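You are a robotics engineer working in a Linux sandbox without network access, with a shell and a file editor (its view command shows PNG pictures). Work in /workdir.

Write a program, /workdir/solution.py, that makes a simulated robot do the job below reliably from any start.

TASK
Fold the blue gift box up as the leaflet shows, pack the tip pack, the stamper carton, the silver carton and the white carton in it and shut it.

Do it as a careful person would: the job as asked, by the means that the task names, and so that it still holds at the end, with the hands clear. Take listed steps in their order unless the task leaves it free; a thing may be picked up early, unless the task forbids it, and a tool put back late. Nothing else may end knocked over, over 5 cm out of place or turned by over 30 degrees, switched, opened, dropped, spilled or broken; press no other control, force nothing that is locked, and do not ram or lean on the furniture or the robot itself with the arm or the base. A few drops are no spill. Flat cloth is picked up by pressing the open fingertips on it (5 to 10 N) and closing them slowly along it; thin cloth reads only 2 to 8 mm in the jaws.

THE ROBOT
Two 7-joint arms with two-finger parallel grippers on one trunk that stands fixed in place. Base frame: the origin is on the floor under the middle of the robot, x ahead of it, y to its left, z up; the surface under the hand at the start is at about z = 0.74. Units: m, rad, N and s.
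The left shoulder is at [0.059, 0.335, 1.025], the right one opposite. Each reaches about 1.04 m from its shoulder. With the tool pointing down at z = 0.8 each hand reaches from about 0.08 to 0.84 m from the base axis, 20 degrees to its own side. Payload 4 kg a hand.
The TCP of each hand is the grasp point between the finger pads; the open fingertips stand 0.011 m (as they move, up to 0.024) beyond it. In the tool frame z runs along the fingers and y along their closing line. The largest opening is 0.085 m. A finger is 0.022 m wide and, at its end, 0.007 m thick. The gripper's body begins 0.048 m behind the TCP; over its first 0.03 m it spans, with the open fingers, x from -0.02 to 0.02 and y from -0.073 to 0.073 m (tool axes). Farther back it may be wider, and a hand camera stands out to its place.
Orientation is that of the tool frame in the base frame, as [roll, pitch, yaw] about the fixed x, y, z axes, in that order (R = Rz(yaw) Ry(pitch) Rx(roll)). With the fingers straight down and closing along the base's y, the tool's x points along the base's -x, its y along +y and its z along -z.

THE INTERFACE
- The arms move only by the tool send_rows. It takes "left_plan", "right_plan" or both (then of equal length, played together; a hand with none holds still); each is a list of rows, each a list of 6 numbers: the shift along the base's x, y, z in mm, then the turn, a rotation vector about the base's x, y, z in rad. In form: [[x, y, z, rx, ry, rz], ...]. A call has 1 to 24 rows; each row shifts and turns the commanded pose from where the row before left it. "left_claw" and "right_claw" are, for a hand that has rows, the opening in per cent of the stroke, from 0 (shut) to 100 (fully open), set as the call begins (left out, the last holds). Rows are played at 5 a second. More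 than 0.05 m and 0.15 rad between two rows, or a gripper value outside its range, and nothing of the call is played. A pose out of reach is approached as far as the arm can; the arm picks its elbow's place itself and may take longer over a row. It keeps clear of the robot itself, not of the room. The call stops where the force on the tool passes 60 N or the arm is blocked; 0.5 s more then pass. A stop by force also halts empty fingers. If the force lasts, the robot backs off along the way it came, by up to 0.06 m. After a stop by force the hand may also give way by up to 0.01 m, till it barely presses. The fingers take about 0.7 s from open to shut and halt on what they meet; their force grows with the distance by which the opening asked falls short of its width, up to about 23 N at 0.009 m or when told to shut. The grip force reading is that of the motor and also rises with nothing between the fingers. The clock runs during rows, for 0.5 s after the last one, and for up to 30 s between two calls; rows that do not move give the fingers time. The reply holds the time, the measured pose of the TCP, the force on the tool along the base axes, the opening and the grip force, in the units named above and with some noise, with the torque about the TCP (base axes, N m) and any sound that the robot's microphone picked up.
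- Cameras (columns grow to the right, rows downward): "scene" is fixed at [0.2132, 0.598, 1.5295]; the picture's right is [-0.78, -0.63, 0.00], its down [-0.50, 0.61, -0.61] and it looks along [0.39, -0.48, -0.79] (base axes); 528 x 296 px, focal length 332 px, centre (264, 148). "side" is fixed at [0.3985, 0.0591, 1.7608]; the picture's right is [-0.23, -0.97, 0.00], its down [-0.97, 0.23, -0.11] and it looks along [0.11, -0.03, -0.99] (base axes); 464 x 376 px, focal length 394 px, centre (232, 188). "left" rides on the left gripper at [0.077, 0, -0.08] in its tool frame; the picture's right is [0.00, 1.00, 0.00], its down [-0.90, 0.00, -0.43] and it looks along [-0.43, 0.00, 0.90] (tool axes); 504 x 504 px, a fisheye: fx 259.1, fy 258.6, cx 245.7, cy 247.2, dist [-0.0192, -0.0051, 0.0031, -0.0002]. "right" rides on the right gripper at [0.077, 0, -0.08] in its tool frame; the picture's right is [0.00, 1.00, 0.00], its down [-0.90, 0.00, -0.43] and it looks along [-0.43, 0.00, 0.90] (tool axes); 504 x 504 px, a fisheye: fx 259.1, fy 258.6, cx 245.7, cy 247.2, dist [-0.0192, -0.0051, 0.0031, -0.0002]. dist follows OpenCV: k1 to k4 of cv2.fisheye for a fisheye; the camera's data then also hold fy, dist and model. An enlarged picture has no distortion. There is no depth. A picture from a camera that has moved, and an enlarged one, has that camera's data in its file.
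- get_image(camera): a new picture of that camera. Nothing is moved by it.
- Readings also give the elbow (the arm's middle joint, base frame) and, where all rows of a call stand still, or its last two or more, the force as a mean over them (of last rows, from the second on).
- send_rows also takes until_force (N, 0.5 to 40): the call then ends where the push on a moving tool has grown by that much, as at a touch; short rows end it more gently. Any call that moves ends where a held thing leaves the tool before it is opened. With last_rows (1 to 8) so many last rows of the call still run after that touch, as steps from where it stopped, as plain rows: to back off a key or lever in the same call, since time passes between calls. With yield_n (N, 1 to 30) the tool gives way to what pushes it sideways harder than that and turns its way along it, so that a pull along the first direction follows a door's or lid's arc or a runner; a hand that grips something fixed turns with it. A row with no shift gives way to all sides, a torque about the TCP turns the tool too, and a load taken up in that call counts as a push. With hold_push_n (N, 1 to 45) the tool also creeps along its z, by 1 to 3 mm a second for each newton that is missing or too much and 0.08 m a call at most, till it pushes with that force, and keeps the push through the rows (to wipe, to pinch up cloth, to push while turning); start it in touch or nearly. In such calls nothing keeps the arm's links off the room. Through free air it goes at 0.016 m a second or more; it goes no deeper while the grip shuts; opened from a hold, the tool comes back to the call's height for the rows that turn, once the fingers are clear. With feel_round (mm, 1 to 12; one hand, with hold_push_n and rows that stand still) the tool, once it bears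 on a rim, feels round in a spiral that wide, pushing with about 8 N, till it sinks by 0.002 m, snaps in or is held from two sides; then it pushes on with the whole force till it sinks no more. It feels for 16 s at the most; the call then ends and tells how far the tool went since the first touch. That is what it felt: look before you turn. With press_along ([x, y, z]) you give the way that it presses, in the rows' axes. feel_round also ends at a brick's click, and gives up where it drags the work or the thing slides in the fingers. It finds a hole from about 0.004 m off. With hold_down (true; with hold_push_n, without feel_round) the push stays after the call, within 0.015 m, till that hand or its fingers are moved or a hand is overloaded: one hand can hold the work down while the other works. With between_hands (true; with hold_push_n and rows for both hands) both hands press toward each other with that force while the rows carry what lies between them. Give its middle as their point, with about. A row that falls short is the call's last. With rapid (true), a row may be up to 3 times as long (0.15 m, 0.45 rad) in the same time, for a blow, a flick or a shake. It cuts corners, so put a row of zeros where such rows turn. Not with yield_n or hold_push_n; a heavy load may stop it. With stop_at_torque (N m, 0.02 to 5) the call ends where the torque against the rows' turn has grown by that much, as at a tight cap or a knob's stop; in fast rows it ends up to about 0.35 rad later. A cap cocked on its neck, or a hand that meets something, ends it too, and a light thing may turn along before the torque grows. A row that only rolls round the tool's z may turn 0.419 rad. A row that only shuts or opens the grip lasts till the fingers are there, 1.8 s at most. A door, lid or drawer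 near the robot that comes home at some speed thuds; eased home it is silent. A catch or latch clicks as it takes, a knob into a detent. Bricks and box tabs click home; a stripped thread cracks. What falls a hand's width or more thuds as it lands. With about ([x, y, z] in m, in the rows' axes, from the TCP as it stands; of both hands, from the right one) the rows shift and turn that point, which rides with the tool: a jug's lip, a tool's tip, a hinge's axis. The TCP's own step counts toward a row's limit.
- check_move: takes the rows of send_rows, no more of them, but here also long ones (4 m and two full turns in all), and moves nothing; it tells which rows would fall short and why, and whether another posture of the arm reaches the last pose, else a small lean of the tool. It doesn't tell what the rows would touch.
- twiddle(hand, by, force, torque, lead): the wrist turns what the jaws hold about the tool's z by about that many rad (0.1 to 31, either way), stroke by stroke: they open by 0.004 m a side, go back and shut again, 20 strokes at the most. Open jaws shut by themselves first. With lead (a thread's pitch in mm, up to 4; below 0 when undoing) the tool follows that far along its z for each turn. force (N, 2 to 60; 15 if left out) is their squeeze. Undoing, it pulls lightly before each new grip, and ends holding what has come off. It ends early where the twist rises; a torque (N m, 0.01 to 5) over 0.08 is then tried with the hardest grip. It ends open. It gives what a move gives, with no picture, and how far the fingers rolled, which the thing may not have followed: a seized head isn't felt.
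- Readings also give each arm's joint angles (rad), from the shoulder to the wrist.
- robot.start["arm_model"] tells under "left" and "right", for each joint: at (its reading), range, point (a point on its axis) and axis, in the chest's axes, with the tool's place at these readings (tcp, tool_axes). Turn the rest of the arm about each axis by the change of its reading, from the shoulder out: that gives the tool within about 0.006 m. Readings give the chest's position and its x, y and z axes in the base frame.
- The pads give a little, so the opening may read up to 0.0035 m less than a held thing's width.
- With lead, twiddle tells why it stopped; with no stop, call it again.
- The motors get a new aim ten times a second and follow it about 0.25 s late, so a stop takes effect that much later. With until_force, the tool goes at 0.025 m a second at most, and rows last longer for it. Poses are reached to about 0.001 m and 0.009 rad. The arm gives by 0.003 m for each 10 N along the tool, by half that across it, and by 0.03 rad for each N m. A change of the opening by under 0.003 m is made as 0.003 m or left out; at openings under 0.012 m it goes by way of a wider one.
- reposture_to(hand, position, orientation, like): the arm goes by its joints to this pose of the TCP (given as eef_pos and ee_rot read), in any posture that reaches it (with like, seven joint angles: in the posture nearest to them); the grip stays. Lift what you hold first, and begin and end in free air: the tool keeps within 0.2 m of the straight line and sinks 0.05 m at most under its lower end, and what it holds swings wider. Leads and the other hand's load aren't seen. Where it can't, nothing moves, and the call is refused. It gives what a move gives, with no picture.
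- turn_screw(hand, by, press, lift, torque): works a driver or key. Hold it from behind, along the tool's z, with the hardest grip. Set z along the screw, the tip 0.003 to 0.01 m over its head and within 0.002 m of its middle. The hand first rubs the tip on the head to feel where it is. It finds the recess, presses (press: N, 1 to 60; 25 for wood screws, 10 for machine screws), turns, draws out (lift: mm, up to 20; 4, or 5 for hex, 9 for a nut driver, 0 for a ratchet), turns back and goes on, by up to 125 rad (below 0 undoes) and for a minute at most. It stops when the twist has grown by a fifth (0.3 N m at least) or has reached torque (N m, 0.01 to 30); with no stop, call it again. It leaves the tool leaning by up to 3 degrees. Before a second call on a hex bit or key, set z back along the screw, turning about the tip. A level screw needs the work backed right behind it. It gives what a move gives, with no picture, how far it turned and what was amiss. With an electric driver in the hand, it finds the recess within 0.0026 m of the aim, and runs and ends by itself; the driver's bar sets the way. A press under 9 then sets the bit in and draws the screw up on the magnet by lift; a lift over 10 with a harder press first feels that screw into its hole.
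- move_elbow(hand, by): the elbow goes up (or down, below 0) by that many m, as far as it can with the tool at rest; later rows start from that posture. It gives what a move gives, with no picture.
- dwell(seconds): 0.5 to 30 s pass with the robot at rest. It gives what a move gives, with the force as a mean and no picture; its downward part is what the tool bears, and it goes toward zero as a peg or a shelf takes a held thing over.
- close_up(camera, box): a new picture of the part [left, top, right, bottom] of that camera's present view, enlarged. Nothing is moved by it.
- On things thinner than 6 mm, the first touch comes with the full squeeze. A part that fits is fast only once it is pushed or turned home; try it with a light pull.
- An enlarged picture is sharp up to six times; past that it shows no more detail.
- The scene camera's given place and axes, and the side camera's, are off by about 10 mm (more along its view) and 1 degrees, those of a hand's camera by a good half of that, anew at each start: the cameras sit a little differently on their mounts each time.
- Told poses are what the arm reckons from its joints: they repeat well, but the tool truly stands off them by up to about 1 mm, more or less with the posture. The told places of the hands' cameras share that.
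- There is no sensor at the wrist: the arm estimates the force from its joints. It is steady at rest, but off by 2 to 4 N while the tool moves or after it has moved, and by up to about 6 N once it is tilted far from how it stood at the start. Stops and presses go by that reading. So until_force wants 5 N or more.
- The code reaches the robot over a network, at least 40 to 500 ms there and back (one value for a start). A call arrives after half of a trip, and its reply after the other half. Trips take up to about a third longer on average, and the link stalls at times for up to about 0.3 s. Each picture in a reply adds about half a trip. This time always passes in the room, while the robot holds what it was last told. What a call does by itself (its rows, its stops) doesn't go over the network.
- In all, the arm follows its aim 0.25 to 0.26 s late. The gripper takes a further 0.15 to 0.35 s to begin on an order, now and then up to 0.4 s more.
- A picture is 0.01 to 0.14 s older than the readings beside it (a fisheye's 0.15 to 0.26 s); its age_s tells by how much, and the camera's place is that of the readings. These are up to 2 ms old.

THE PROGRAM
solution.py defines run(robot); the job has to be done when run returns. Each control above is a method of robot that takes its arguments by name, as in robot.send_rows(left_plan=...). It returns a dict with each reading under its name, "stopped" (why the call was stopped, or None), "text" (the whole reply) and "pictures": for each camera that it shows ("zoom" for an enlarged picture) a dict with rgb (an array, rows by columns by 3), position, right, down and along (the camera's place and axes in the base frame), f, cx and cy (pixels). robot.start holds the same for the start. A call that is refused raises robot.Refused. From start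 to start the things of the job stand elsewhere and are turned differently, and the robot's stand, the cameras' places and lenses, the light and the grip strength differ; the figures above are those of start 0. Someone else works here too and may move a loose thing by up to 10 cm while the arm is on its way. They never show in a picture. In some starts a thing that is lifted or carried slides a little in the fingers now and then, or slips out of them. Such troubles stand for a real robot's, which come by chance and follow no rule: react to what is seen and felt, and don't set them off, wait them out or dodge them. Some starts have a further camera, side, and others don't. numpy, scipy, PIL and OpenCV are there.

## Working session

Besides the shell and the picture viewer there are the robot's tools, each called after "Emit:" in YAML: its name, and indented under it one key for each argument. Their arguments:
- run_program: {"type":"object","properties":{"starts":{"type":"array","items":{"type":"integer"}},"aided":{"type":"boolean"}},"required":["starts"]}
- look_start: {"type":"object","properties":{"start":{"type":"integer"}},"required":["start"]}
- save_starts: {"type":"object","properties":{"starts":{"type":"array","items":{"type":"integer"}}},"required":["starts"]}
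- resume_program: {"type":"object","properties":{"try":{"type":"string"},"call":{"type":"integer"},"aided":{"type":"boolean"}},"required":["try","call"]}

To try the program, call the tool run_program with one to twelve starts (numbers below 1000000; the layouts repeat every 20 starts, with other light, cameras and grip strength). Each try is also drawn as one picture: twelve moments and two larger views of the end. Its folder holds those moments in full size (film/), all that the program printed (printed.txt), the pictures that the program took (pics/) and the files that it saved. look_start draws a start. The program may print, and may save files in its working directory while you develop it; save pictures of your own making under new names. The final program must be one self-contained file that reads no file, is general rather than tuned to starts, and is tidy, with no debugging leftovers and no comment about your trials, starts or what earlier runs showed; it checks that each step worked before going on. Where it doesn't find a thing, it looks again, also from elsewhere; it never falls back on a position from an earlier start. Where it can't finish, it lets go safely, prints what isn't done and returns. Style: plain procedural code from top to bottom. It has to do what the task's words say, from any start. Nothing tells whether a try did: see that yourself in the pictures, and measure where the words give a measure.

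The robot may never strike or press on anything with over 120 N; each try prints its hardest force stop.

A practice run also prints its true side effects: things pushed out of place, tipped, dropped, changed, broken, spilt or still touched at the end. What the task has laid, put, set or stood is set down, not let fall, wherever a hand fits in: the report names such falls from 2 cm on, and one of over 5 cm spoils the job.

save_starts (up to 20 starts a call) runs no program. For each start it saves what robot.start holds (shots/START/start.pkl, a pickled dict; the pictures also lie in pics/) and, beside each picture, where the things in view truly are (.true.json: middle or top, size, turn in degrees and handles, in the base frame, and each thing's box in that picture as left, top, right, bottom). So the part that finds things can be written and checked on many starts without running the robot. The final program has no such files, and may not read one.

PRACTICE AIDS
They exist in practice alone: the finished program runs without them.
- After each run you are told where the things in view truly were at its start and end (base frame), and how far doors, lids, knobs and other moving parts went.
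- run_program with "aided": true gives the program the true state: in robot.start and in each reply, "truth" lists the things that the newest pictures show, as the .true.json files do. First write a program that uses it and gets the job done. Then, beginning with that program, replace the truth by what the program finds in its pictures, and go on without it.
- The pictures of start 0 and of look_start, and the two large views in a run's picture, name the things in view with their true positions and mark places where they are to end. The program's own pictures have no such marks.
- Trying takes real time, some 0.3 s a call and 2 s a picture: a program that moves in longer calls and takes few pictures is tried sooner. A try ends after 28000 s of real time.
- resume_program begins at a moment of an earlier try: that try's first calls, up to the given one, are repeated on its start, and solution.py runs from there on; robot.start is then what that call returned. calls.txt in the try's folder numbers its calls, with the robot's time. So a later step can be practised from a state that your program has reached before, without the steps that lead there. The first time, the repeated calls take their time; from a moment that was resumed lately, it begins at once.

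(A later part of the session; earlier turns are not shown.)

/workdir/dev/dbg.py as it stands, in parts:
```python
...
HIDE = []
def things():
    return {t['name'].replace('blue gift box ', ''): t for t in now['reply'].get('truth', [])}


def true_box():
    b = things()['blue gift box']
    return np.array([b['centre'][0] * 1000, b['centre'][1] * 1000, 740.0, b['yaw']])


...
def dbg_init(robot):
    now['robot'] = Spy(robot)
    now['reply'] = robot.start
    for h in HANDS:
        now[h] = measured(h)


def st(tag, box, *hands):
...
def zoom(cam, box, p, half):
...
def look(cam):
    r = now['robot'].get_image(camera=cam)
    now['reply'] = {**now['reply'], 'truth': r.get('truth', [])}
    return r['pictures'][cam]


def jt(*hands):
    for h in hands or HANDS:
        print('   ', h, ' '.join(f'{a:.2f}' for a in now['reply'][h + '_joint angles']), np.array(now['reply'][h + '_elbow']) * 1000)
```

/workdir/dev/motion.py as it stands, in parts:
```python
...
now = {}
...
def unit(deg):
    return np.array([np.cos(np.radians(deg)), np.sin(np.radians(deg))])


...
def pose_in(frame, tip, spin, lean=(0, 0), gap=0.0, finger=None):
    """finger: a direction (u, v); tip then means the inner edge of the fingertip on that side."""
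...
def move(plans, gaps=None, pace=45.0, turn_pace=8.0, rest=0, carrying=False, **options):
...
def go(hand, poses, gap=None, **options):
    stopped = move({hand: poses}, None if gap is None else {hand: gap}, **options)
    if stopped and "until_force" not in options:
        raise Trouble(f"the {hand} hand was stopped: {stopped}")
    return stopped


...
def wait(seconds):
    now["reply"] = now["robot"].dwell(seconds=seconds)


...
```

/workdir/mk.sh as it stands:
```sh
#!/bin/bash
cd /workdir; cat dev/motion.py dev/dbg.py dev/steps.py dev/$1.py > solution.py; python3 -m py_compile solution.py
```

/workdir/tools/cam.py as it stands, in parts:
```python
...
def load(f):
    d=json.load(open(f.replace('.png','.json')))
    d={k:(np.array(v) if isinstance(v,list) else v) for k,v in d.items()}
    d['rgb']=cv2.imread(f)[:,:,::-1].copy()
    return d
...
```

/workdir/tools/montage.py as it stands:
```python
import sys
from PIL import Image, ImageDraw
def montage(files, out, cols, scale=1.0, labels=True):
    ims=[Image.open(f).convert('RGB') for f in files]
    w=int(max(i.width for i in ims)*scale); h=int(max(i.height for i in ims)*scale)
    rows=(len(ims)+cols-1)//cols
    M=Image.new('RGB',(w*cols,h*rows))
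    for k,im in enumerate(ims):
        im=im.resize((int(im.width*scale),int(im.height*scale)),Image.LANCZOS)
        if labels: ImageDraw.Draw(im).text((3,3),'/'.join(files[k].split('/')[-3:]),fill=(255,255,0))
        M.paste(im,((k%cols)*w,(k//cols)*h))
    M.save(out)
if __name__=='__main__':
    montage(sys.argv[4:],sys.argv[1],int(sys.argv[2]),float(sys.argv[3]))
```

Emit:
resume_program:
  try: "045_start1"
  call: 223
  aided: true

```text
start 1: the program ran to its end; ended at 493 s after 21 calls; force stops 0; side effects: gift box lid is still touched; picture: runs/046_start1/film.png
truly, at the start (base frame, m): blue gift box middle [0.504, 0.174, 0.741], turned -7.0 degrees; tip pack middle [0.504, -0.108, 0.756], turned 167.0 degrees; blue gift box inside top [0.504, 0.176, 0.743], turned -7.0 degrees; stamper carton middle [0.491, -0.18, 0.76], turned 170.0 degrees; silver carton middle [0.48, -0.247, 0.759], turned 168.0 degrees; white carton middle [0.469, -0.31, 0.759], turned 169.0 degrees; blue gift box back wall middle [0.514, 0.264, 0.741], turned to -0.0 degrees (shut 90.0, open 0.0); blue gift box left side middle [0.399, 0.186, 0.741], turned to -0.0 degrees (shut 90.0, open 0.0); blue gift box left back ear middle [0.409, 0.276, 0.741], turned to 0.0 degrees (shut 90.0, open 0.0); blue gift box right side middle [0.609, 0.162, 0.741], turned to -0.0 degrees (shut 90.0, open 0.0); blue gift box right back ear middle [0.619, 0.251, 0.741], turned to 0.0 degrees (shut 90.0, open 0.0); blue gift box front wall middle [0.493, 0.084, 0.741], turned to -0.0 degrees (shut 90.0, open 0.0); blue gift box lid middle [0.524, 0.349, 0.741], turned to -0.0 degrees (shut 90.0, open 0.0); blue gift box wall top middle [0.49, 0.057, 0.741],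 turned to -0.0 degrees (shut 90.0, open 0.0); blue gift box left front ear middle [0.388, 0.094, 0.741], turned to -0.0 degrees (shut 90.0, open 0.0); blue gift box left lid wing middle [0.43, 0.363, 0.741], turned to 0.0 degrees (shut 90.0, open 0.0)
truly, at the end (base frame, m): blue gift box middle [0.505, 0.166, 0.741], turned -7.0 degrees; tip pack middle [0.504, -0.108, 0.756], turned 167.0 degrees; blue gift box inside top [0.505, 0.168, 0.743], turned -7.0 degrees; stamper carton middle [0.491, -0.18, 0.76], turned 170.0 degrees; silver carton middle [0.48, -0.247, 0.759], turned 168.0 degrees; white carton middle [0.469, -0.31, 0.759], turned 169.0 degrees; blue gift box lid middle [0.506, 0.177, 0.817], turned to 62.9 degrees (shut 90.0, open 0.0); blue gift box lid flap middle [0.497, 0.106, 0.835], turned to 55.9 degrees (shut 90.0, open 0.0); blue gift box wall top middle [0.497, 0.103, 0.79], turned to 89.8 degrees (shut 90.0, open 0.0); blue gift box front wall middle [0.497, 0.1, 0.766], turned to 89.4 degrees (shut 90.0, open 0.0); blue gift box back wall middle [0.513, 0.232, 0.766], turned to 90.5 degrees (shut 90.0, open 0.0); blue gift box inner wall middle [0.497, 0.107, 0.766], turned to 89.3 degrees (shut 90.0, open 0.0); blue gift box left lid wing middle [0.429, 0.176, 0.802], turned to 91.1 degrees (shut 90.0, open 0.0); blue gift box right lid wing middle [0.581, 0.157, 0.802], turned to 89.8 degrees (shut 90.0, open 0.0); blue gift box left back ear middle [0.457, 0.231, 0.766], turned to 100.0 degrees (shut 90.0, open 0.0); blue gift box right back ear middle [0.567, 0.222, 0.766], turned to 90.9 degrees (shut 90.0, open 0.0)
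truly, parts that move: blue gift box back wall turns from 90 (shut) to 0 (open) degrees: -0 at the start, -0 to 90.7 on the way, 90.5 at the end; blue gift box left side turns from 90 (shut) to 0 (open) degrees: -0 at the start, -0 to 89.3 on the way, 89.2 at the end; blue gift box left back ear turns from 90 (shut) to 0 (open) degrees: 0 at the start, 0 to 100 on the way, 100 at the end; blue gift box right side turns from 90 (shut) to 0 (open) degrees: -0 at the start, -0 to 89.2 on the way, 89.2 at the end; blue gift box right back ear turns from 90 (shut) to 0 (open) degrees: 0 at the start, 0 to 94.1 on the way, 90.9 at the end; blue gift box front wall turns from 90 (shut) to 0 (open) degrees: -0 at the start, -0 to 89.9 on the way, 89.4 at the end; blue gift box lid turns from 90 (shut) to 0 (open) degrees: -0 at the start, -1.2 to 63 on the way, 62.9 at the end; blue gift box wall top turns from 90 (shut) to 0 (open) degrees: -0 at the start, -0 to 90.1 on the way, 89.8 at the end
467s hold r:[ -0.2 -72.8  47.2] e[0.4 0.5 3.1] F[-1.5  0.2 17.2] g0.0 | BW=27 FLAP=57 lw=91 rw=90 box[0. 0. 2.] 0 t0
475s up l:[ -0.6  79.3 100.8] e[-0.6  0.2 -0.6] F[2.9 0.4 0.8] g0.0 r:[ -0.3 -73.3  47. ] e[ 0.3 -0.   2.9] F[-1.2 -0.9 17.3] g0.0 | BW=86 LID=6 FLAP=57 lw=91 rw=90 box[0. 0. 2.] 0 t1
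478s L30 l:[-0.4 50.5 97.9] e[-0.4  1.   0.7] F[2.7 2.3 1.7] g0.0 r:[ -0.  -74.7  47. ] e[ 0.6 -1.4  2.9] F[-1.6 -2.7 17.8] g0.0 | BW=91 LID=26 FLAP=57 lw=91 rw=90 box[0. 0. 4.] 0 t2
480s L45 l:[-0.3 36.9 89.7] e[-0.4  0.8  0.1] F[2.3 2.1 0.5] g0.0 r:[  0. -75.  47.] e[ 0.6 -1.7  2.9] F[-1.6 -3.  17.8] g0.0 | BW=91 LID=43 FLAP=57 lw=91 rw=90 box[0. 0. 4.] 0 t3
481s L55 l:[-0.4 29.3 82.6] e[-0.4  0.8  0.4] F[1.2 0.8 1.5] g0.0 r:[ -0.1 -74.4  47. ] e[ 0.6 -1.1  2.9] F[-1.3 -2.1 17.2] g0.0 | BW=91 LID=54 FLAP=57 lw=91 rw=90 box[0. 0. 3.] 0 t2
482s L65 l:[-0.9 24.8 73.8] e[-1.   2.1  0.3] F[2.9 3.5 2.1] g0.0 r:[ -0.2 -73.4  47.1] e[ 0.4 -0.1  3. ] F[-1.2 -1.4 17.5] g0.0 | BW=91 LID=63 FLAP=56 lw=91 rw=90 box[0. 0. 2.] 0 t0
487s wait l:[-0.9 24.5 73.8] e[-1.   1.9  0.3] F[2.6 3.2 2.1] g0.0 r:[ -0.2 -73.6  47.1] e[ 0.5 -0.3  3. ] F[-1.3 -1.7 17.6] g0.0 | BW=91 LID=63 FLAP=56 lw=91 rw=90 box[0. 0. 2.] 0 t0
489s let l:[-1.1 23.7 73.8] e[-1.1  1.1  0.3] F[1.4 1.5 2.1] g0.0 r:[ -0.2 -74.3  47.8] e[-0.1  0.3 -2.6] F[-0.6 -3.2 -0.9] g0.0 | BW=91 LID=63 FLAP=57 lw=91 rw=90 box[ 0. -2.  1.] 0 t0
491s free l:[-0.4 23.2 73.4] e[-0.5  0.6 -0.1] F[ 2.9 -0.3  0.6] g0.0 | BW=90 LID=63 FLAP=56 lw=91 rw=90 box[ 0. -3.  1.] 0 t0
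```

```bash
cd /workdir && ls runs/046_start1/pics/*.png; tail -2 runs/046_start1/calls.txt; python3 tools/montage.py view/m.png 2 1.4 $(ls runs/046_start1/pics/*zoom*.png | tail -4)
```

```text
runs/046_start1/pics/276_side.png
runs/046_start1/pics/277_zoom.png
runs/046_start1/pics/285_scene.png
runs/046_start1/pics/286_zoom.png
runs/046_start1/pics/291_zoom.png
runs/046_start1/pics/296_zoom.png
243 491.6 s close_up
244 493.1 s dwell
```

View /workdir/view/m.png

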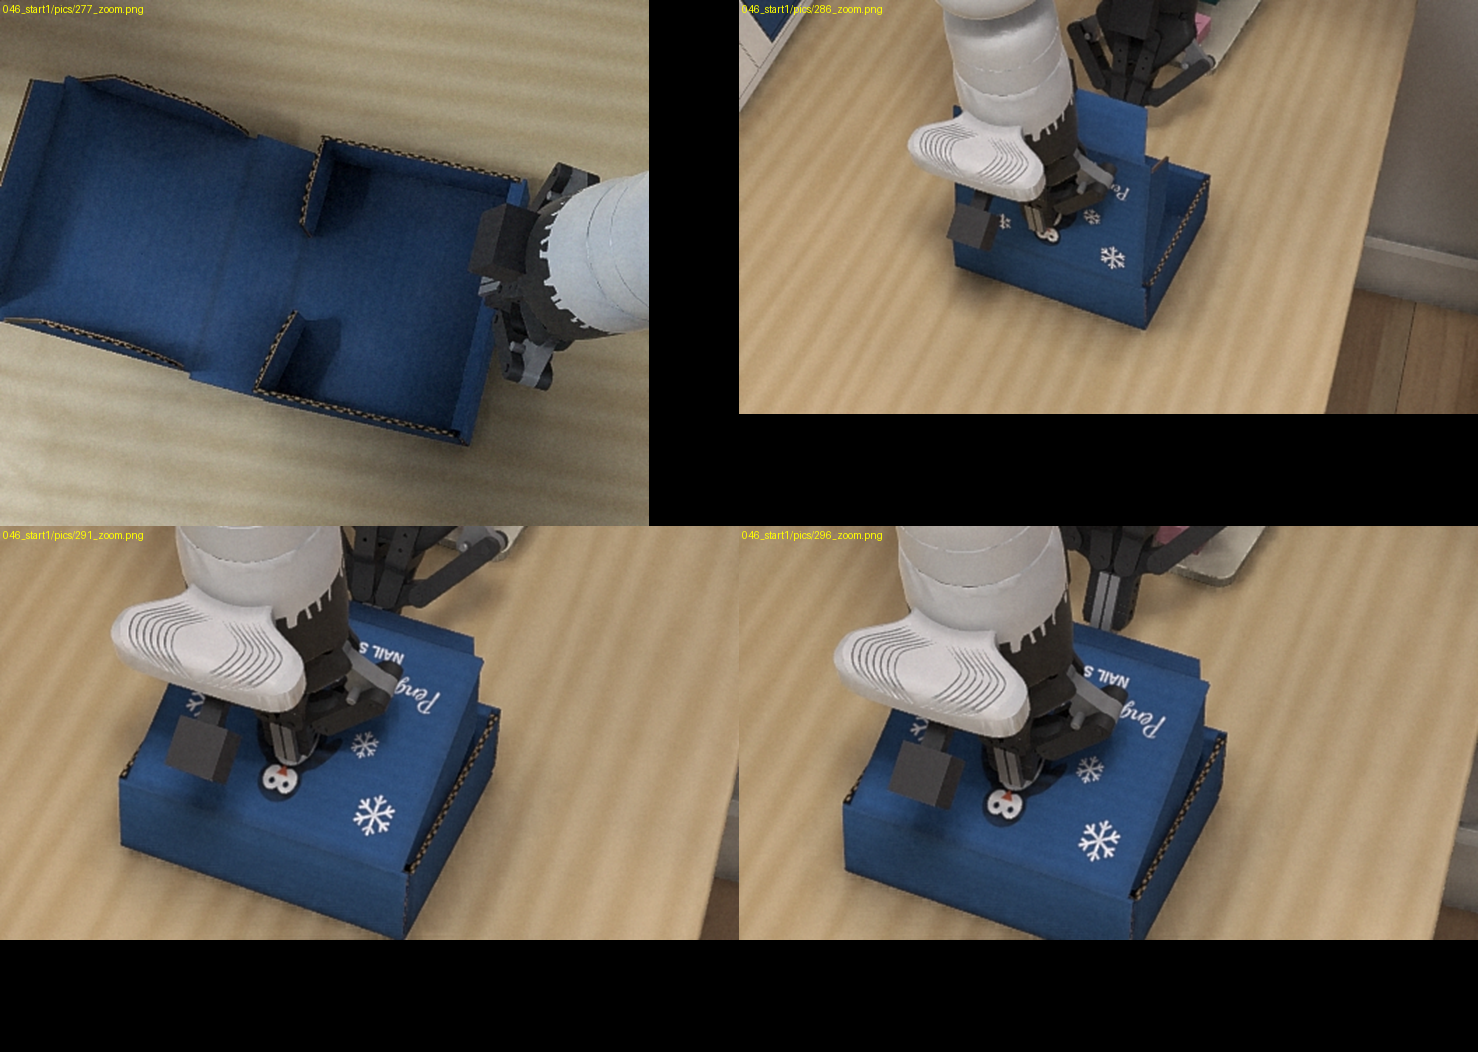

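```bash
cd /workdir && cat > dev/e18.py <<'E'


def run(robot):
    dbg_init(robot)
    HIDE.extend('LS RS lfe rfe FW WT IW lbe rbe'.split())
    zoom('scene', np.array([501, 171, 740, -7.0]), [0, 0, 60], 110)
    box = true_box()
    hinge = np.array([66.6, 49.3])

    def on_lid(a, reach=47, lean=15, into=0.0):
        return pose_in(box, [0, *(hinge + reach * unit(90 + a) + (1.4 - into + 11 * abs(np.cos(np.radians(a + lean)))) * unit(a))], 90, (0, lean))

    def tuck(v, z):
        return pose_in(box, [0, v - 11, z + 1], -90, (0, -5))
    go('right', [tuck(-92, 80), tuck(-92, 72)], pace=8.0)
    go('left', [on_lid(67)], pace=4.0)
    st('ready', box, 'left', 'right')
    for v, z in ((-74, 68), (-63, 63), (-53, 58)):
        go('right', [tuck(v, z)], pace=4.0)
        st(f'tuck{v}', box, 'left', 'right')
    move({'left': [on_lid(73), on_lid(80)], 'right': [tuck(-55, 54)]}, pace=2.0)
    st('L80', box, 'left', 'right')
    zoom('scene', box, [0, -20, 60], 110)
    go('right', [tuck(-80, 60), tuck(-100, 100)], pace=10.0)
    st('off', box, 'left')
    go('left', [on_lid(90)], pace=2.0)
    st('L90', box, 'left')
    go('left', [on_lid(90, into=8)], pace=2.0)
    wait(4)
    st('press', box, 'left')
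    go('left', [on_lid(90, into=-60)], pace=4.0)
    st('up', box, 'left')
    wait(10)
    zoom('scene', box, [0, 0, 40], 110)
    st('rest', box)
    wait(0.5)
E
./mk.sh e18
```

```text
(no output)
```

Emit:
resume_program:
  try: "046_start1"
  call: 244
  aided: true

```text
start 1: the program ran to its end; ended at 533 s after 17 calls; force stops 0; side effects: none; picture: runs/047_start1/film.png
truly, at the start (base frame, m): blue gift box middle [0.504, 0.174, 0.741], turned -7.0 degrees; tip pack middle [0.504, -0.108, 0.756], turned 167.0 degrees; blue gift box inside top [0.504, 0.176, 0.743], turned -7.0 degrees; stamper carton middle [0.491, -0.18, 0.76], turned 170.0 degrees; silver carton middle [0.48, -0.247, 0.759], turned 168.0 degrees; white carton middle [0.469, -0.31, 0.759], turned 169.0 degrees; blue gift box back wall middle [0.514, 0.264, 0.741], turned to -0.0 degrees (shut 90.0, open 0.0); blue gift box left side middle [0.399, 0.186, 0.741], turned to -0.0 degrees (shut 90.0, open 0.0); blue gift box left back ear middle [0.409, 0.276, 0.741], turned to 0.0 degrees (shut 90.0, open 0.0); blue gift box right side middle [0.609, 0.162, 0.741], turned to -0.0 degrees (shut 90.0, open 0.0); blue gift box right back ear middle [0.619, 0.251, 0.741], turned to 0.0 degrees (shut 90.0, open 0.0); blue gift box front wall middle [0.493, 0.084, 0.741], turned to -0.0 degrees (shut 90.0, open 0.0); blue gift box lid middle [0.524, 0.349, 0.741], turned to -0.0 degrees (shut 90.0, open 0.0); blue gift box wall top middle [0.49, 0.057, 0.741], turned to -0.0 degrees (shut 90.0, open 0.0); blue gift box left front ear middle [0.388, 0.094, 0.741], turned to -0.0 degrees (shut 90.0, open 0.0); blue gift box left lid wing middle [0.43, 0.363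, 0.741], turned to 0.0 degrees (shut 90.0, open 0.0)
truly, at the end (base frame, m): blue gift box middle [0.505, 0.164, 0.741], turned -7.0 degrees; tip pack middle [0.504, -0.108, 0.756], turned 167.0 degrees; blue gift box inside top [0.506, 0.166, 0.743], turned -7.0 degrees; stamper carton middle [0.491, -0.18, 0.76], turned 170.0 degrees; silver carton middle [0.48, -0.247, 0.759], turned 168.0 degrees; white carton middle [0.469, -0.31, 0.759], turned 169.0 degrees; blue gift box wall top middle [0.498, 0.101, 0.79], turned to 89.6 degrees (shut 90.0, open 0.0); blue gift box lid middle [0.506, 0.17, 0.787], turned to 93.0 degrees (shut 90.0, open 0.0); blue gift box front wall middle [0.497, 0.098, 0.766], turned to 89.4 degrees (shut 90.0, open 0.0); blue gift box inner wall middle [0.498, 0.105, 0.766], turned to 89.6 degrees (shut 90.0, open 0.0); blue gift box lid flap middle [0.498, 0.109, 0.764], turned to 87.1 degrees (shut 90.0, open 0.0); blue gift box back wall middle [0.513, 0.231, 0.766], turned to 89.8 degrees (shut 90.0, open 0.0); blue gift box left back ear middle [0.458, 0.23, 0.765], turned to 99.1 degrees (shut 90.0, open 0.0); blue gift box right back ear middle [0.567, 0.221, 0.766], turned to 89.6 degrees (shut 90.0, open 0.0); blue gift box left lid wing middle [0.43, 0.177, 0.769], turned to 91.1 degrees (shut 90.0, open 0.0); blue gift box right lid wing middle [0.582, 0.158, 0.769], turned to 89.8 degrees (shut 90.0, open 0.0)
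truly, parts that move: blue gift box back wall turns from 90 (shut) to 0 (open) degrees: -0 at the start, -0 to 90.7 on the way, 89.8 at the end; blue gift box left side turns from 90 (shut) to 0 (open) degrees: -0 at the start, -0 to 90 on the way, 90 at the end; blue gift box left back ear turns from 90 (shut) to 0 (open) degrees: 0 at the start, 0 to 100.1 on the way, 99.1 at the end; blue gift box right side turns from 90 (shut) to 0 (open) degrees: -0 at the start, -0 to 89.5 on the way, 89.5 at the end; blue gift box right back ear turns from 90 (shut) to 0 (open) degrees: 0 at the start, 0 to 94.1 on the way, 89.6 at the end; blue gift box front wall turns from 90 (shut) to 0 (open) degrees: -0 at the start, -0 to 89.9 on the way, 89.4 at the end; blue gift box lid turns from 90 (shut) to 0 (open) degrees: -0 at the start, -0 to 93 on the way, 93 at the end; blue gift box wall top turns from 90 (shut) to 0 (open) degrees: -0 at the start, -0 to 90 on the way, 89.6 at the end
497s ready l:[ 1.  24.4 71.1] e[ 1.1 -0.1  0.7] F[1.1 0.  2.2] g0.0 r:[   0.5 -102.9   73.9] e[ 0.4 -0.1  0.9] F[-0.9 -1.   2.5] g0.0 | BW=90 LID=65 FLAP=56 lw=91 rw=90 box[ 1. -1.  1.] 0 t0
499s tuck-74 l:[ 0.8 26.1 72.1] e[0.9 1.5 1.7] F[1.4 2.1 5.1] g0.0 r:[  0.3 -85.8  68.8] e[ 0.2 -0.8 -0.2] F[ 0.2 -4.3  2.1] g0.0 | BW=90 LID=64 FLAP=68 lw=91 rw=90 box[ 1. -1.  1.] 0 t0
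500s tuck-63 l:[ 0.8 26.3 72.8] e[0.9 1.7 2.4] F[1.2 2.6 5.7] g0.0 r:[  0.1 -75.2  63.5] e[ 0.  -1.3 -0.5] F[-0.3 -4.4  1. ] g0.0 | BW=90 LID=64 FLAP=88 lw=91 rw=90 box[ 1. -1.  1.] 0 t0
502s tuck-53 l:[ 0.9 25.9 72.3] e[0.9 1.3 1.9] F[1.4 2.  4.6] g0.0 r:[  0.1 -64.2  58.5] e[-0.  -0.3 -0.5] F[ 0.5 -4.2  0.6] g0.0 | BW=90 LID=64 FLAP=106 lw=91 rw=90 box[ 1. -1.  1.] 0 t0
504s L80 l:[ 1.  22.4 62.3] e[1.  1.6 2.5] F[3.4 0.5 6. ] g0.0 r:[ -0.1 -66.3  54.6] e[-0.1 -0.4 -0.4] F[ 0.4 -3.6 -0.3] g0.0 | BW=90 LID=75 FLAP=103 lw=91 rw=90 box[ 1. -1.  1.] 0 t0
507s off l:[ 0.9 22.3 61.7] e[1.  1.4 2. ] F[3.9 0.3 4.5] g0.0 | BW=90 LID=76 FLAP=98 lw=91 rw=90 box[ 1. -1.  1.] 0 t0
508s L90 l:[ 0.9 21.3 54.9] e[0.9 1.6 1.4] F[3.8 0.5 3.1] g0.0 | BW=90 LID=87 FLAP=92 lw=91 rw=90 box[ 1. -1.  1.] 0 t0
515s press l:[ 0.9 20.4 51.6] e[0.9 0.7 6. ] F[ 1.1 -0.4 12.7] g0.0 | BW=90 LID=92 FLAP=88 lw=91 rw=90 box[ 1. -2.  1.] 0 t0
520s up l:[  0.7  19.8 114.2] e[0.9 0.1 0.6] F[ 1.6 -0.3 -1. ] g0.0 | BW=90 LID=93 FLAP=87 lw=91 rw=90 box[ 0. -2.  1.] 0 t0
531s rest | BW=90 LID=93 FLAP=87 lw=91 rw=90 box[ 0. -2.  1.] 0 t0
```

```bash
cd /workdir
cat tools/layouts.py; python3 - <<'E'
import json,glob
for s in range(20):
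    th={}
    for f in glob.glob(f'/workdir/shots/{s}/pics/*.true.json'):
        d=json.load(open(f))
        for t in (d if isinstance(d,list) else d.get('things',d)): th[t['name']]=t
    if s==0: print(list(th)); print(th['tip pack'])
    b=th['blue gift box']
    print(s, [round(x*1000) for x in b['centre']], b['yaw'], '|', ' '.join(f"{n[:3]}{[round(x*1000) for x in th[n]['centre']]}{th[n]['yaw']:.0f}" for n in th if not n.startswith('blue')), len(glob.glob(f'/workdir/shots/{s}/pics/*.png')))
E
python3 tools/montage.py view/m.png 4 0.9 $(for i in $(seq 0 19); do ls shots/$i/pics/*scene.png; done)
```

```text
import json,glob,numpy as np,cv2,sys
sys.path.insert(0,'tools'); from cam import *
ims=[]
for s in range(20):
    f=f'shots/{s}/pics/000_scene.png'; pic=load(f)
    im,ok=warp(pic,[1.0,0.75,0.74],[0,-1,0],[-1,0,0],np.arange(0,1.3,0.0035),np.arange(0,0.95,0.0035))
    im[~ok]=0; im=im.copy()
    px=lambda x,y:(int((0.75-y)/0.0035),int((1.0-x)/0.0035))
    for x in np.arange(0.1,1.01,0.1): cv2.line(im,px(x,0.75),px(x,0.72),(255,255,0),1)
    for y in np.arange(-0.5,0.71,0.1): cv2.line(im,px(0.05,y),px(0.08,y),(255,255,0),1)
    cv2.line(im,px(0.05,0),px(0.12,0),(255,0,0),2); cv2.line(im,px(0.5,0.75),px(0.5,0.69),(255,0,0),2)
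    th={}
    for g in glob.glob(f'shots/{s}/pics/*.true.json'):
        for t in json.load(open(g))['things']: th[t['name']]=t
    out=[s]
    for n,t in th.items():
        if n in('blue gift box','cream parts board') or 'leaflet' in n:
            a=np.radians(t['yaw']); c=np.array(t['centre'][:2]); e=np.array([np.cos(a),np.sin(a)]); q=np.array([-e[1],e[0]])
            P=[c+i*e*t['size'][0]/2+j*q*t['size'][1]/2 for i,j in((1,1),(1,-1),(-1,-1),(-1,1))]
            cv2.polylines(im,[np.array([px(*p) for p in P])],True,(255,0,0),1)
            out+= [n[:8],t['centre'][:2],t['yaw']]
    cv2.polylines(im,[np.array([px(0.45+a,0.18+b) for a,b in((.13,-.17),(.13,.277),(-.13,.277),(-.13,-.17))])],True,(0,255,0),1)
    cv2.putText(im,str(s),(20,20),0,0.6,(255,255,255),2)
    print(out, 'side' if glob.glob(f'shots/{s}/pics/*side.png') else '')
    ims.append(im)
M=np.vstack([np.hstack(ims[i*5:i*5+5]) for i in range(4)])
cv2.imwrite('view/a.png',M[:,:,::-1])
['blue gift box', 'tip pack', 'blue gift box inside', 'stamper carton', 'silver carton', 'white carton', 'blue gift box back wall', 'blue gift box left back ear', 'blue gift box left side', 'blue gift box right back ear', 'blue gift box right side', 'blue gift box lid', 'blue gift box front wall', 'blue gift box left lid wing', 'blue gift box right lid wing', 'blue gift box wall top']
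{'name': 'tip pack', 'centre': [0.653, -0.096, 0.756], 'size': [0.07, 0.04, 0.017], 'yaw': 130.0, 'tilt': 0, 'foot_top_z': [0.748, 0.765], 'box': [50, 269, 85, 310]}
0 [487, 173, 741] -14.0 | tip[653, -96, 756]130 sta[599, -146, 760]133 sil[550, -193, 759]131 whi[503, -237, 759]132 4
1 [504, 174, 741] -7.0 | tip[504, -108, 756]167 sta[491, -180, 760]170 sil[480, -247, 759]168 whi[469, -310, 759]169 4
2 [393, 83, 741] -71.0 | tip[651, -121, 756]85 sta[578, -118, 760]88 sil[510, -115, 759]86 whi[447, -112, 759]87 cre[546, -116, 744]88 4
3 [437, 119, 741] -67.0 | tip[661, -232, 756]62 sta[595, -202, 760]65 sil[533, -173, 759]63 whi[475, -146, 759]64 cre[566, -188, 744]65 4
4 [440, 143, 741] -33.0 | tip[384, -128, 756]-152 sta[422, -190, 760]-149 sil[457, -248, 759]-151 whi[490, -303, 759]-150 cre[438, -218, 744]-149 4
5 [457, 0, 741] -39.0 | tip[306, -205, 756]-146 sta[349, -263, 760]-143 sil[390, -318, 759]-145 whi[428, -369, 759]-144 4
6 [469, 144, 741] -29.0 | tip[450, -114, 756]-100 sta[522, -123, 760]-97 sil[589, -132, 759]-99 whi[653, -140, 759]-98 cre[554, -127, 744]-97 4
7 [569, 174, 741] -76.0 | tip[588, -99, 756]-150 sta[628, -161, 760]-147 sil[665, -217, 759]-149 whi[700, -271, 759]-148 4
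8 [369, 127, 741] -73.0 | tip[580, -152, 756]90 sta[507, -155, 760]93 sil[439, -158, 759]91 whi[375, -161, 759]92 cre[475, -157, 744]93 4
9 [423, 100, 741] -7.0 | tip[722, -133, 756]98 sta[650, -146, 760]101 sil[583, -159, 759]99 whi[521, -171, 759]100 4
10 [562, 174, 741] 28.0 | tip[603, -80, 756]-154 sta[638, -144, 760]-151 sil[670, -203, 759]-153 whi[701, -259, 759]-152 4
11 [465, 176, 741] -132.0 | tip[352, -180, 756]-76 sta[422, -159, 760]-73 sil[487, -140, 759]-75 whi[548, -121, 759]-74 cre[452, -150, 744]-73 4
12 [468, 68, 741] -98.0 | tip[527, -117, 756]163 sta[510, -188, 760]166 sil[494, -254, 759]164 whi[479, -316, 759]165 cre[502, -219, 744]166 4
13 [541, 170, 741] -101.0 | tip[774, -218, 756]53 sta[713, -177, 760]56 sil[657, -139, 759]54 whi[604, -104, 759]55 cre[687, -159, 744]56 4
14 [389, 149, 741] -55.0 | tip[438, -114, 756]-118 sta[504, -144, 760]-115 sil[565, -173, 759]-117 whi[623, -200, 759]-116 cre[533, -158, 744]-115 4
15 [486, 174, 741] 7.0 | tip[363, -163, 756]-85 sta[435, -153, 760]-82 sil[503, -143, 759]-84 whi[566, -135, 759]-83 cre[467, -148, 744]-82 4
16 [390, 163, 741] -117.0 | tip[407, -86, 756]-112 sta[477, -109, 760]-109 sil[541, -131, 759]-111 whi[602, -151, 759]-110 cre[507, -119, 744]-109 4
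17 [548, 192, 741] -64.0 | tip[437, -150, 756]-76 sta[507, -129, 760]-73 sil[572, -109, 759]-75 whi[633, -90, 759]-74 cre[537, -119, 744]-73 4
18 [402, 173, 741] -109.0 | tip[420, -171, 756]-98 sta[493, -178, 760]-95 sil[561, -184, 759]-97 whi[625, -189, 759]-96 cre[525, -180, 744]-95 4
19 [472, 79, 741] -64.0 | tip[577, -367, 756]4 sta[567, -295, 760]8 sil[558, -227, 759]5 whi[550, -164, 759]7 cre[563, -263, 744]8 4
```

View /workdir/view/m.png

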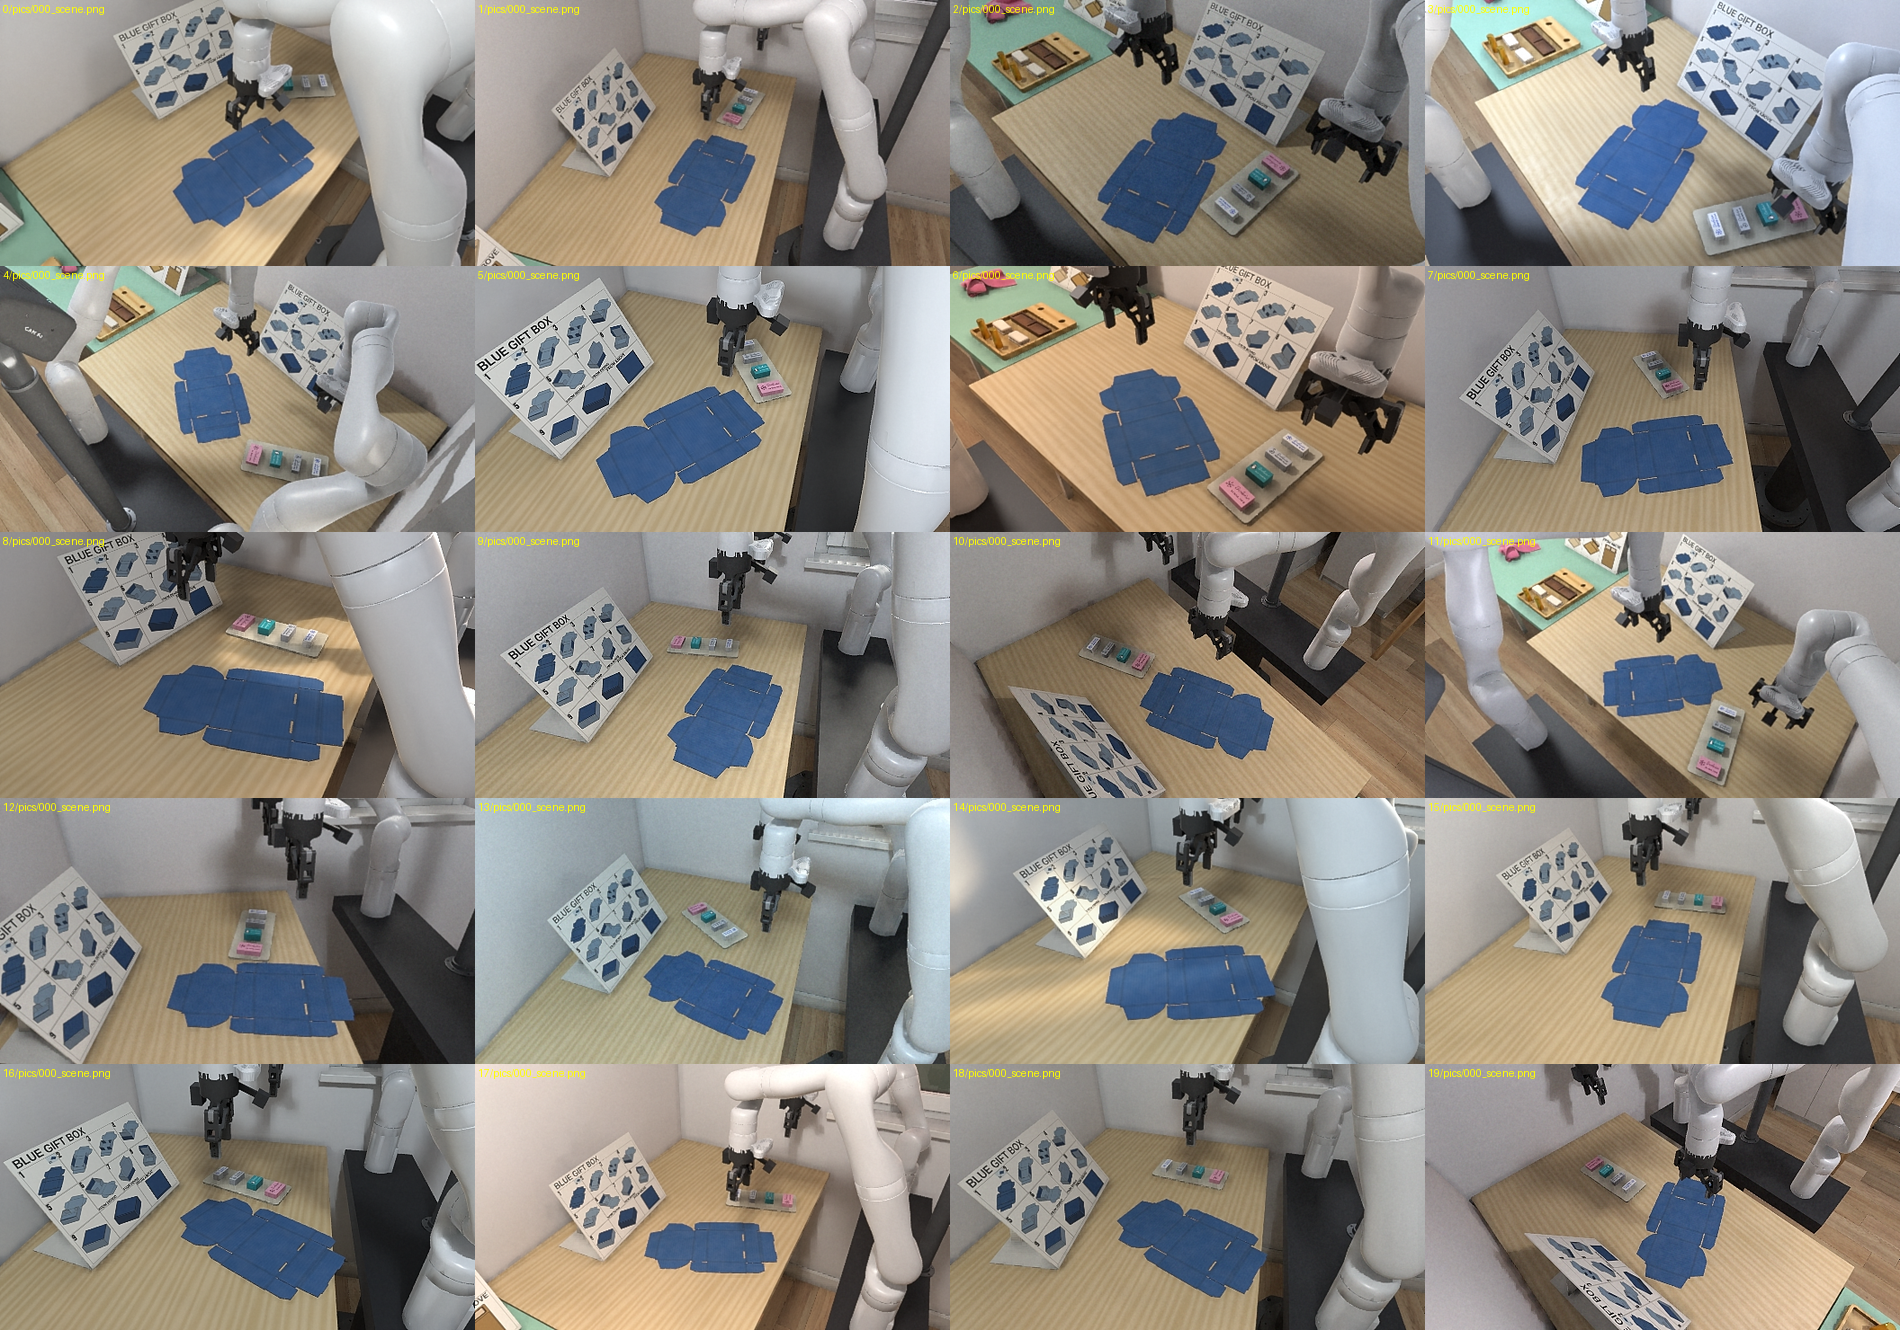

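```bash
cd /workdir && python3 tools/layouts.py >/dev/null
```

```text
(no output)
```

View /workdir/view/a.png

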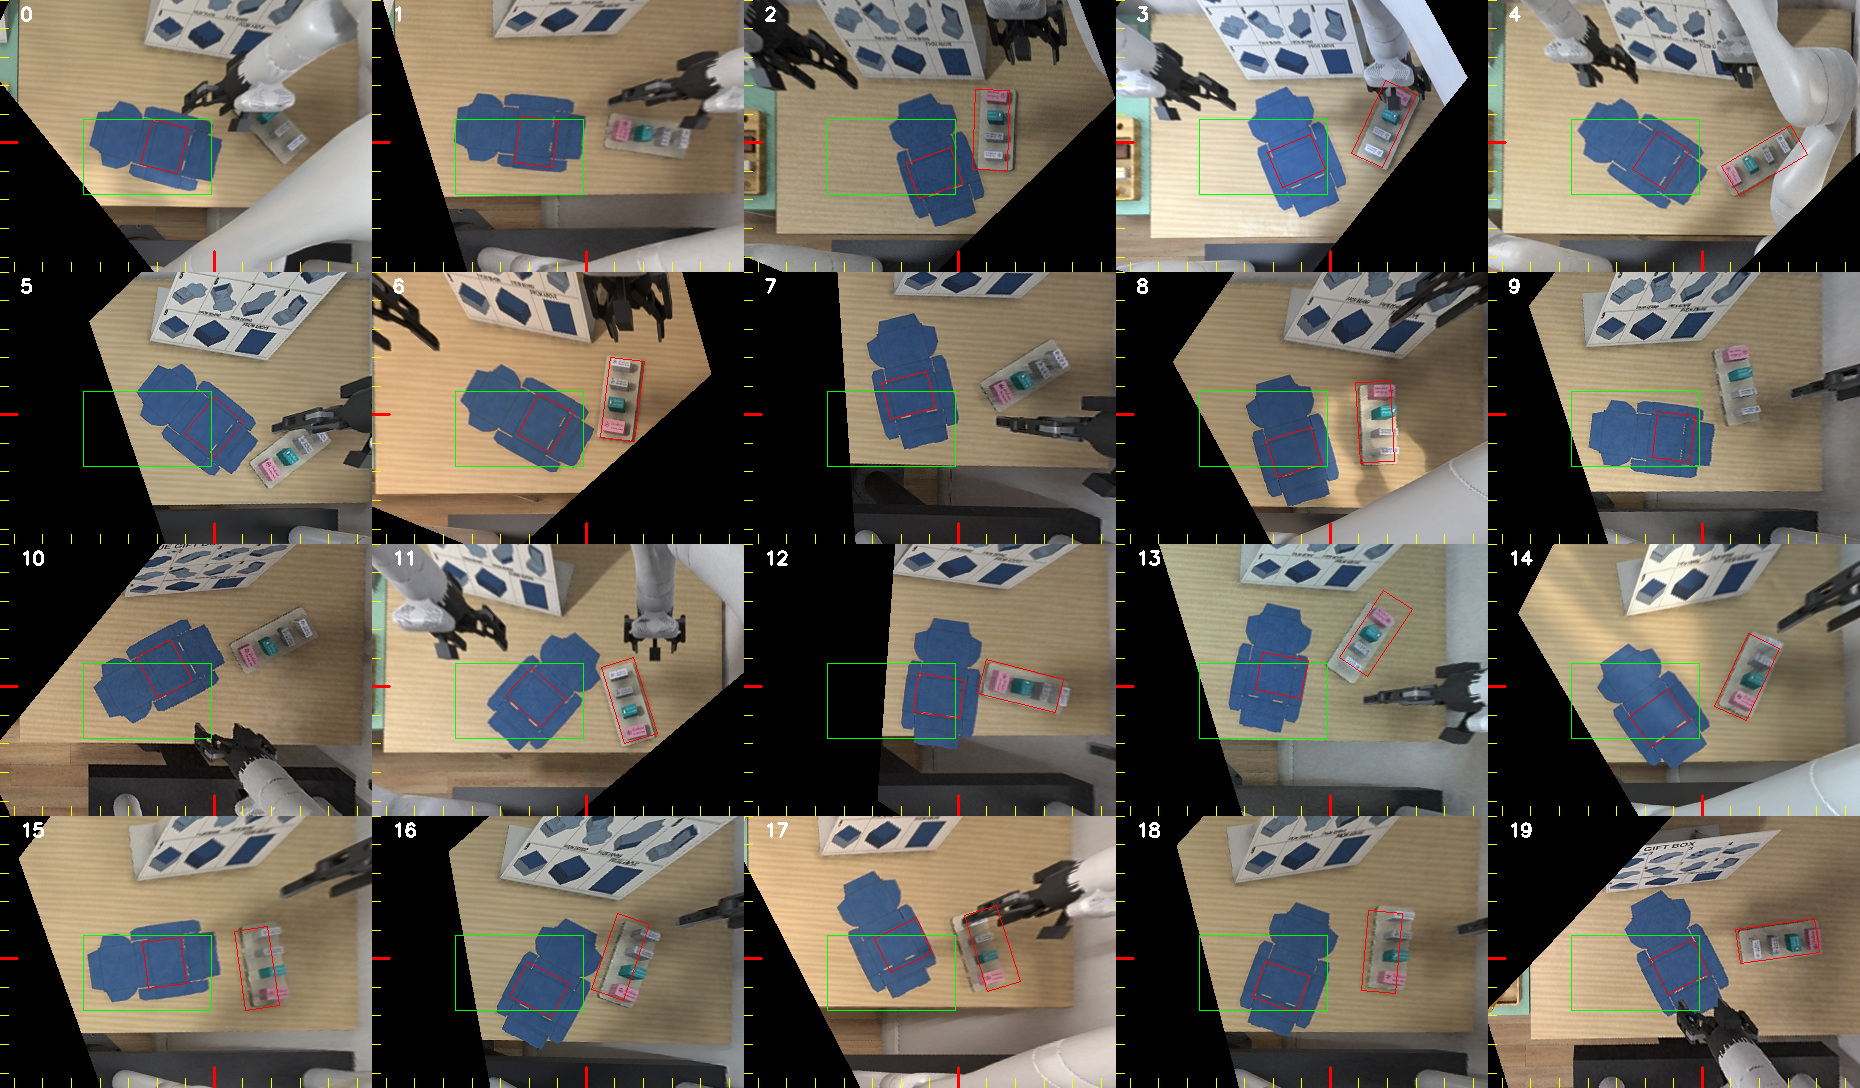

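```bash
cd /workdir
cat > dev/e19.py <<'E'


def run(robot):
    dbg_init(robot)
    print(now['left'], now['right'])
    move({'left': [[450, 150, 1020, -180, 0, 0]], 'right': [[450, -280, 1040, 180, 0, 0]]}, {'left': 85, 'right': 85})
    for spin, z in ((-180, 1020), (-90, 960), (0, 1020), (90, 960)):
        go('left', [[450, 150, z, spin, 0, 0]], rest=2, turn_pace=8.0)
        look('left')
    jt('left')
    move({'left': [[450, 400, 1000, 90, 0, 0]], 'right': [[470, 0, 1000, 180, 0, 0]]})
    for spin, z in ((180, 1000), (90, 950), (0, 1000), (-90, 950)):
        go('right', [[470, 0, z, spin, 0, 0]], rest=2)
        look('right')
    jt('right')
    go('right', [[540, -200, 1000, 0, 0, 0]], rest=2)
    look('right')
    t = things()['silver carton']
    go('right', [[t['centre'][0] * 1000, t['centre'][1] * 1000, 860, (t['yaw'] + 90) % 180 - 90, 0, 0]], rest=2)
    look('right')
    print(now['reply']['time_s'])
E
./mk.sh e19
```

```text
(no output)
```

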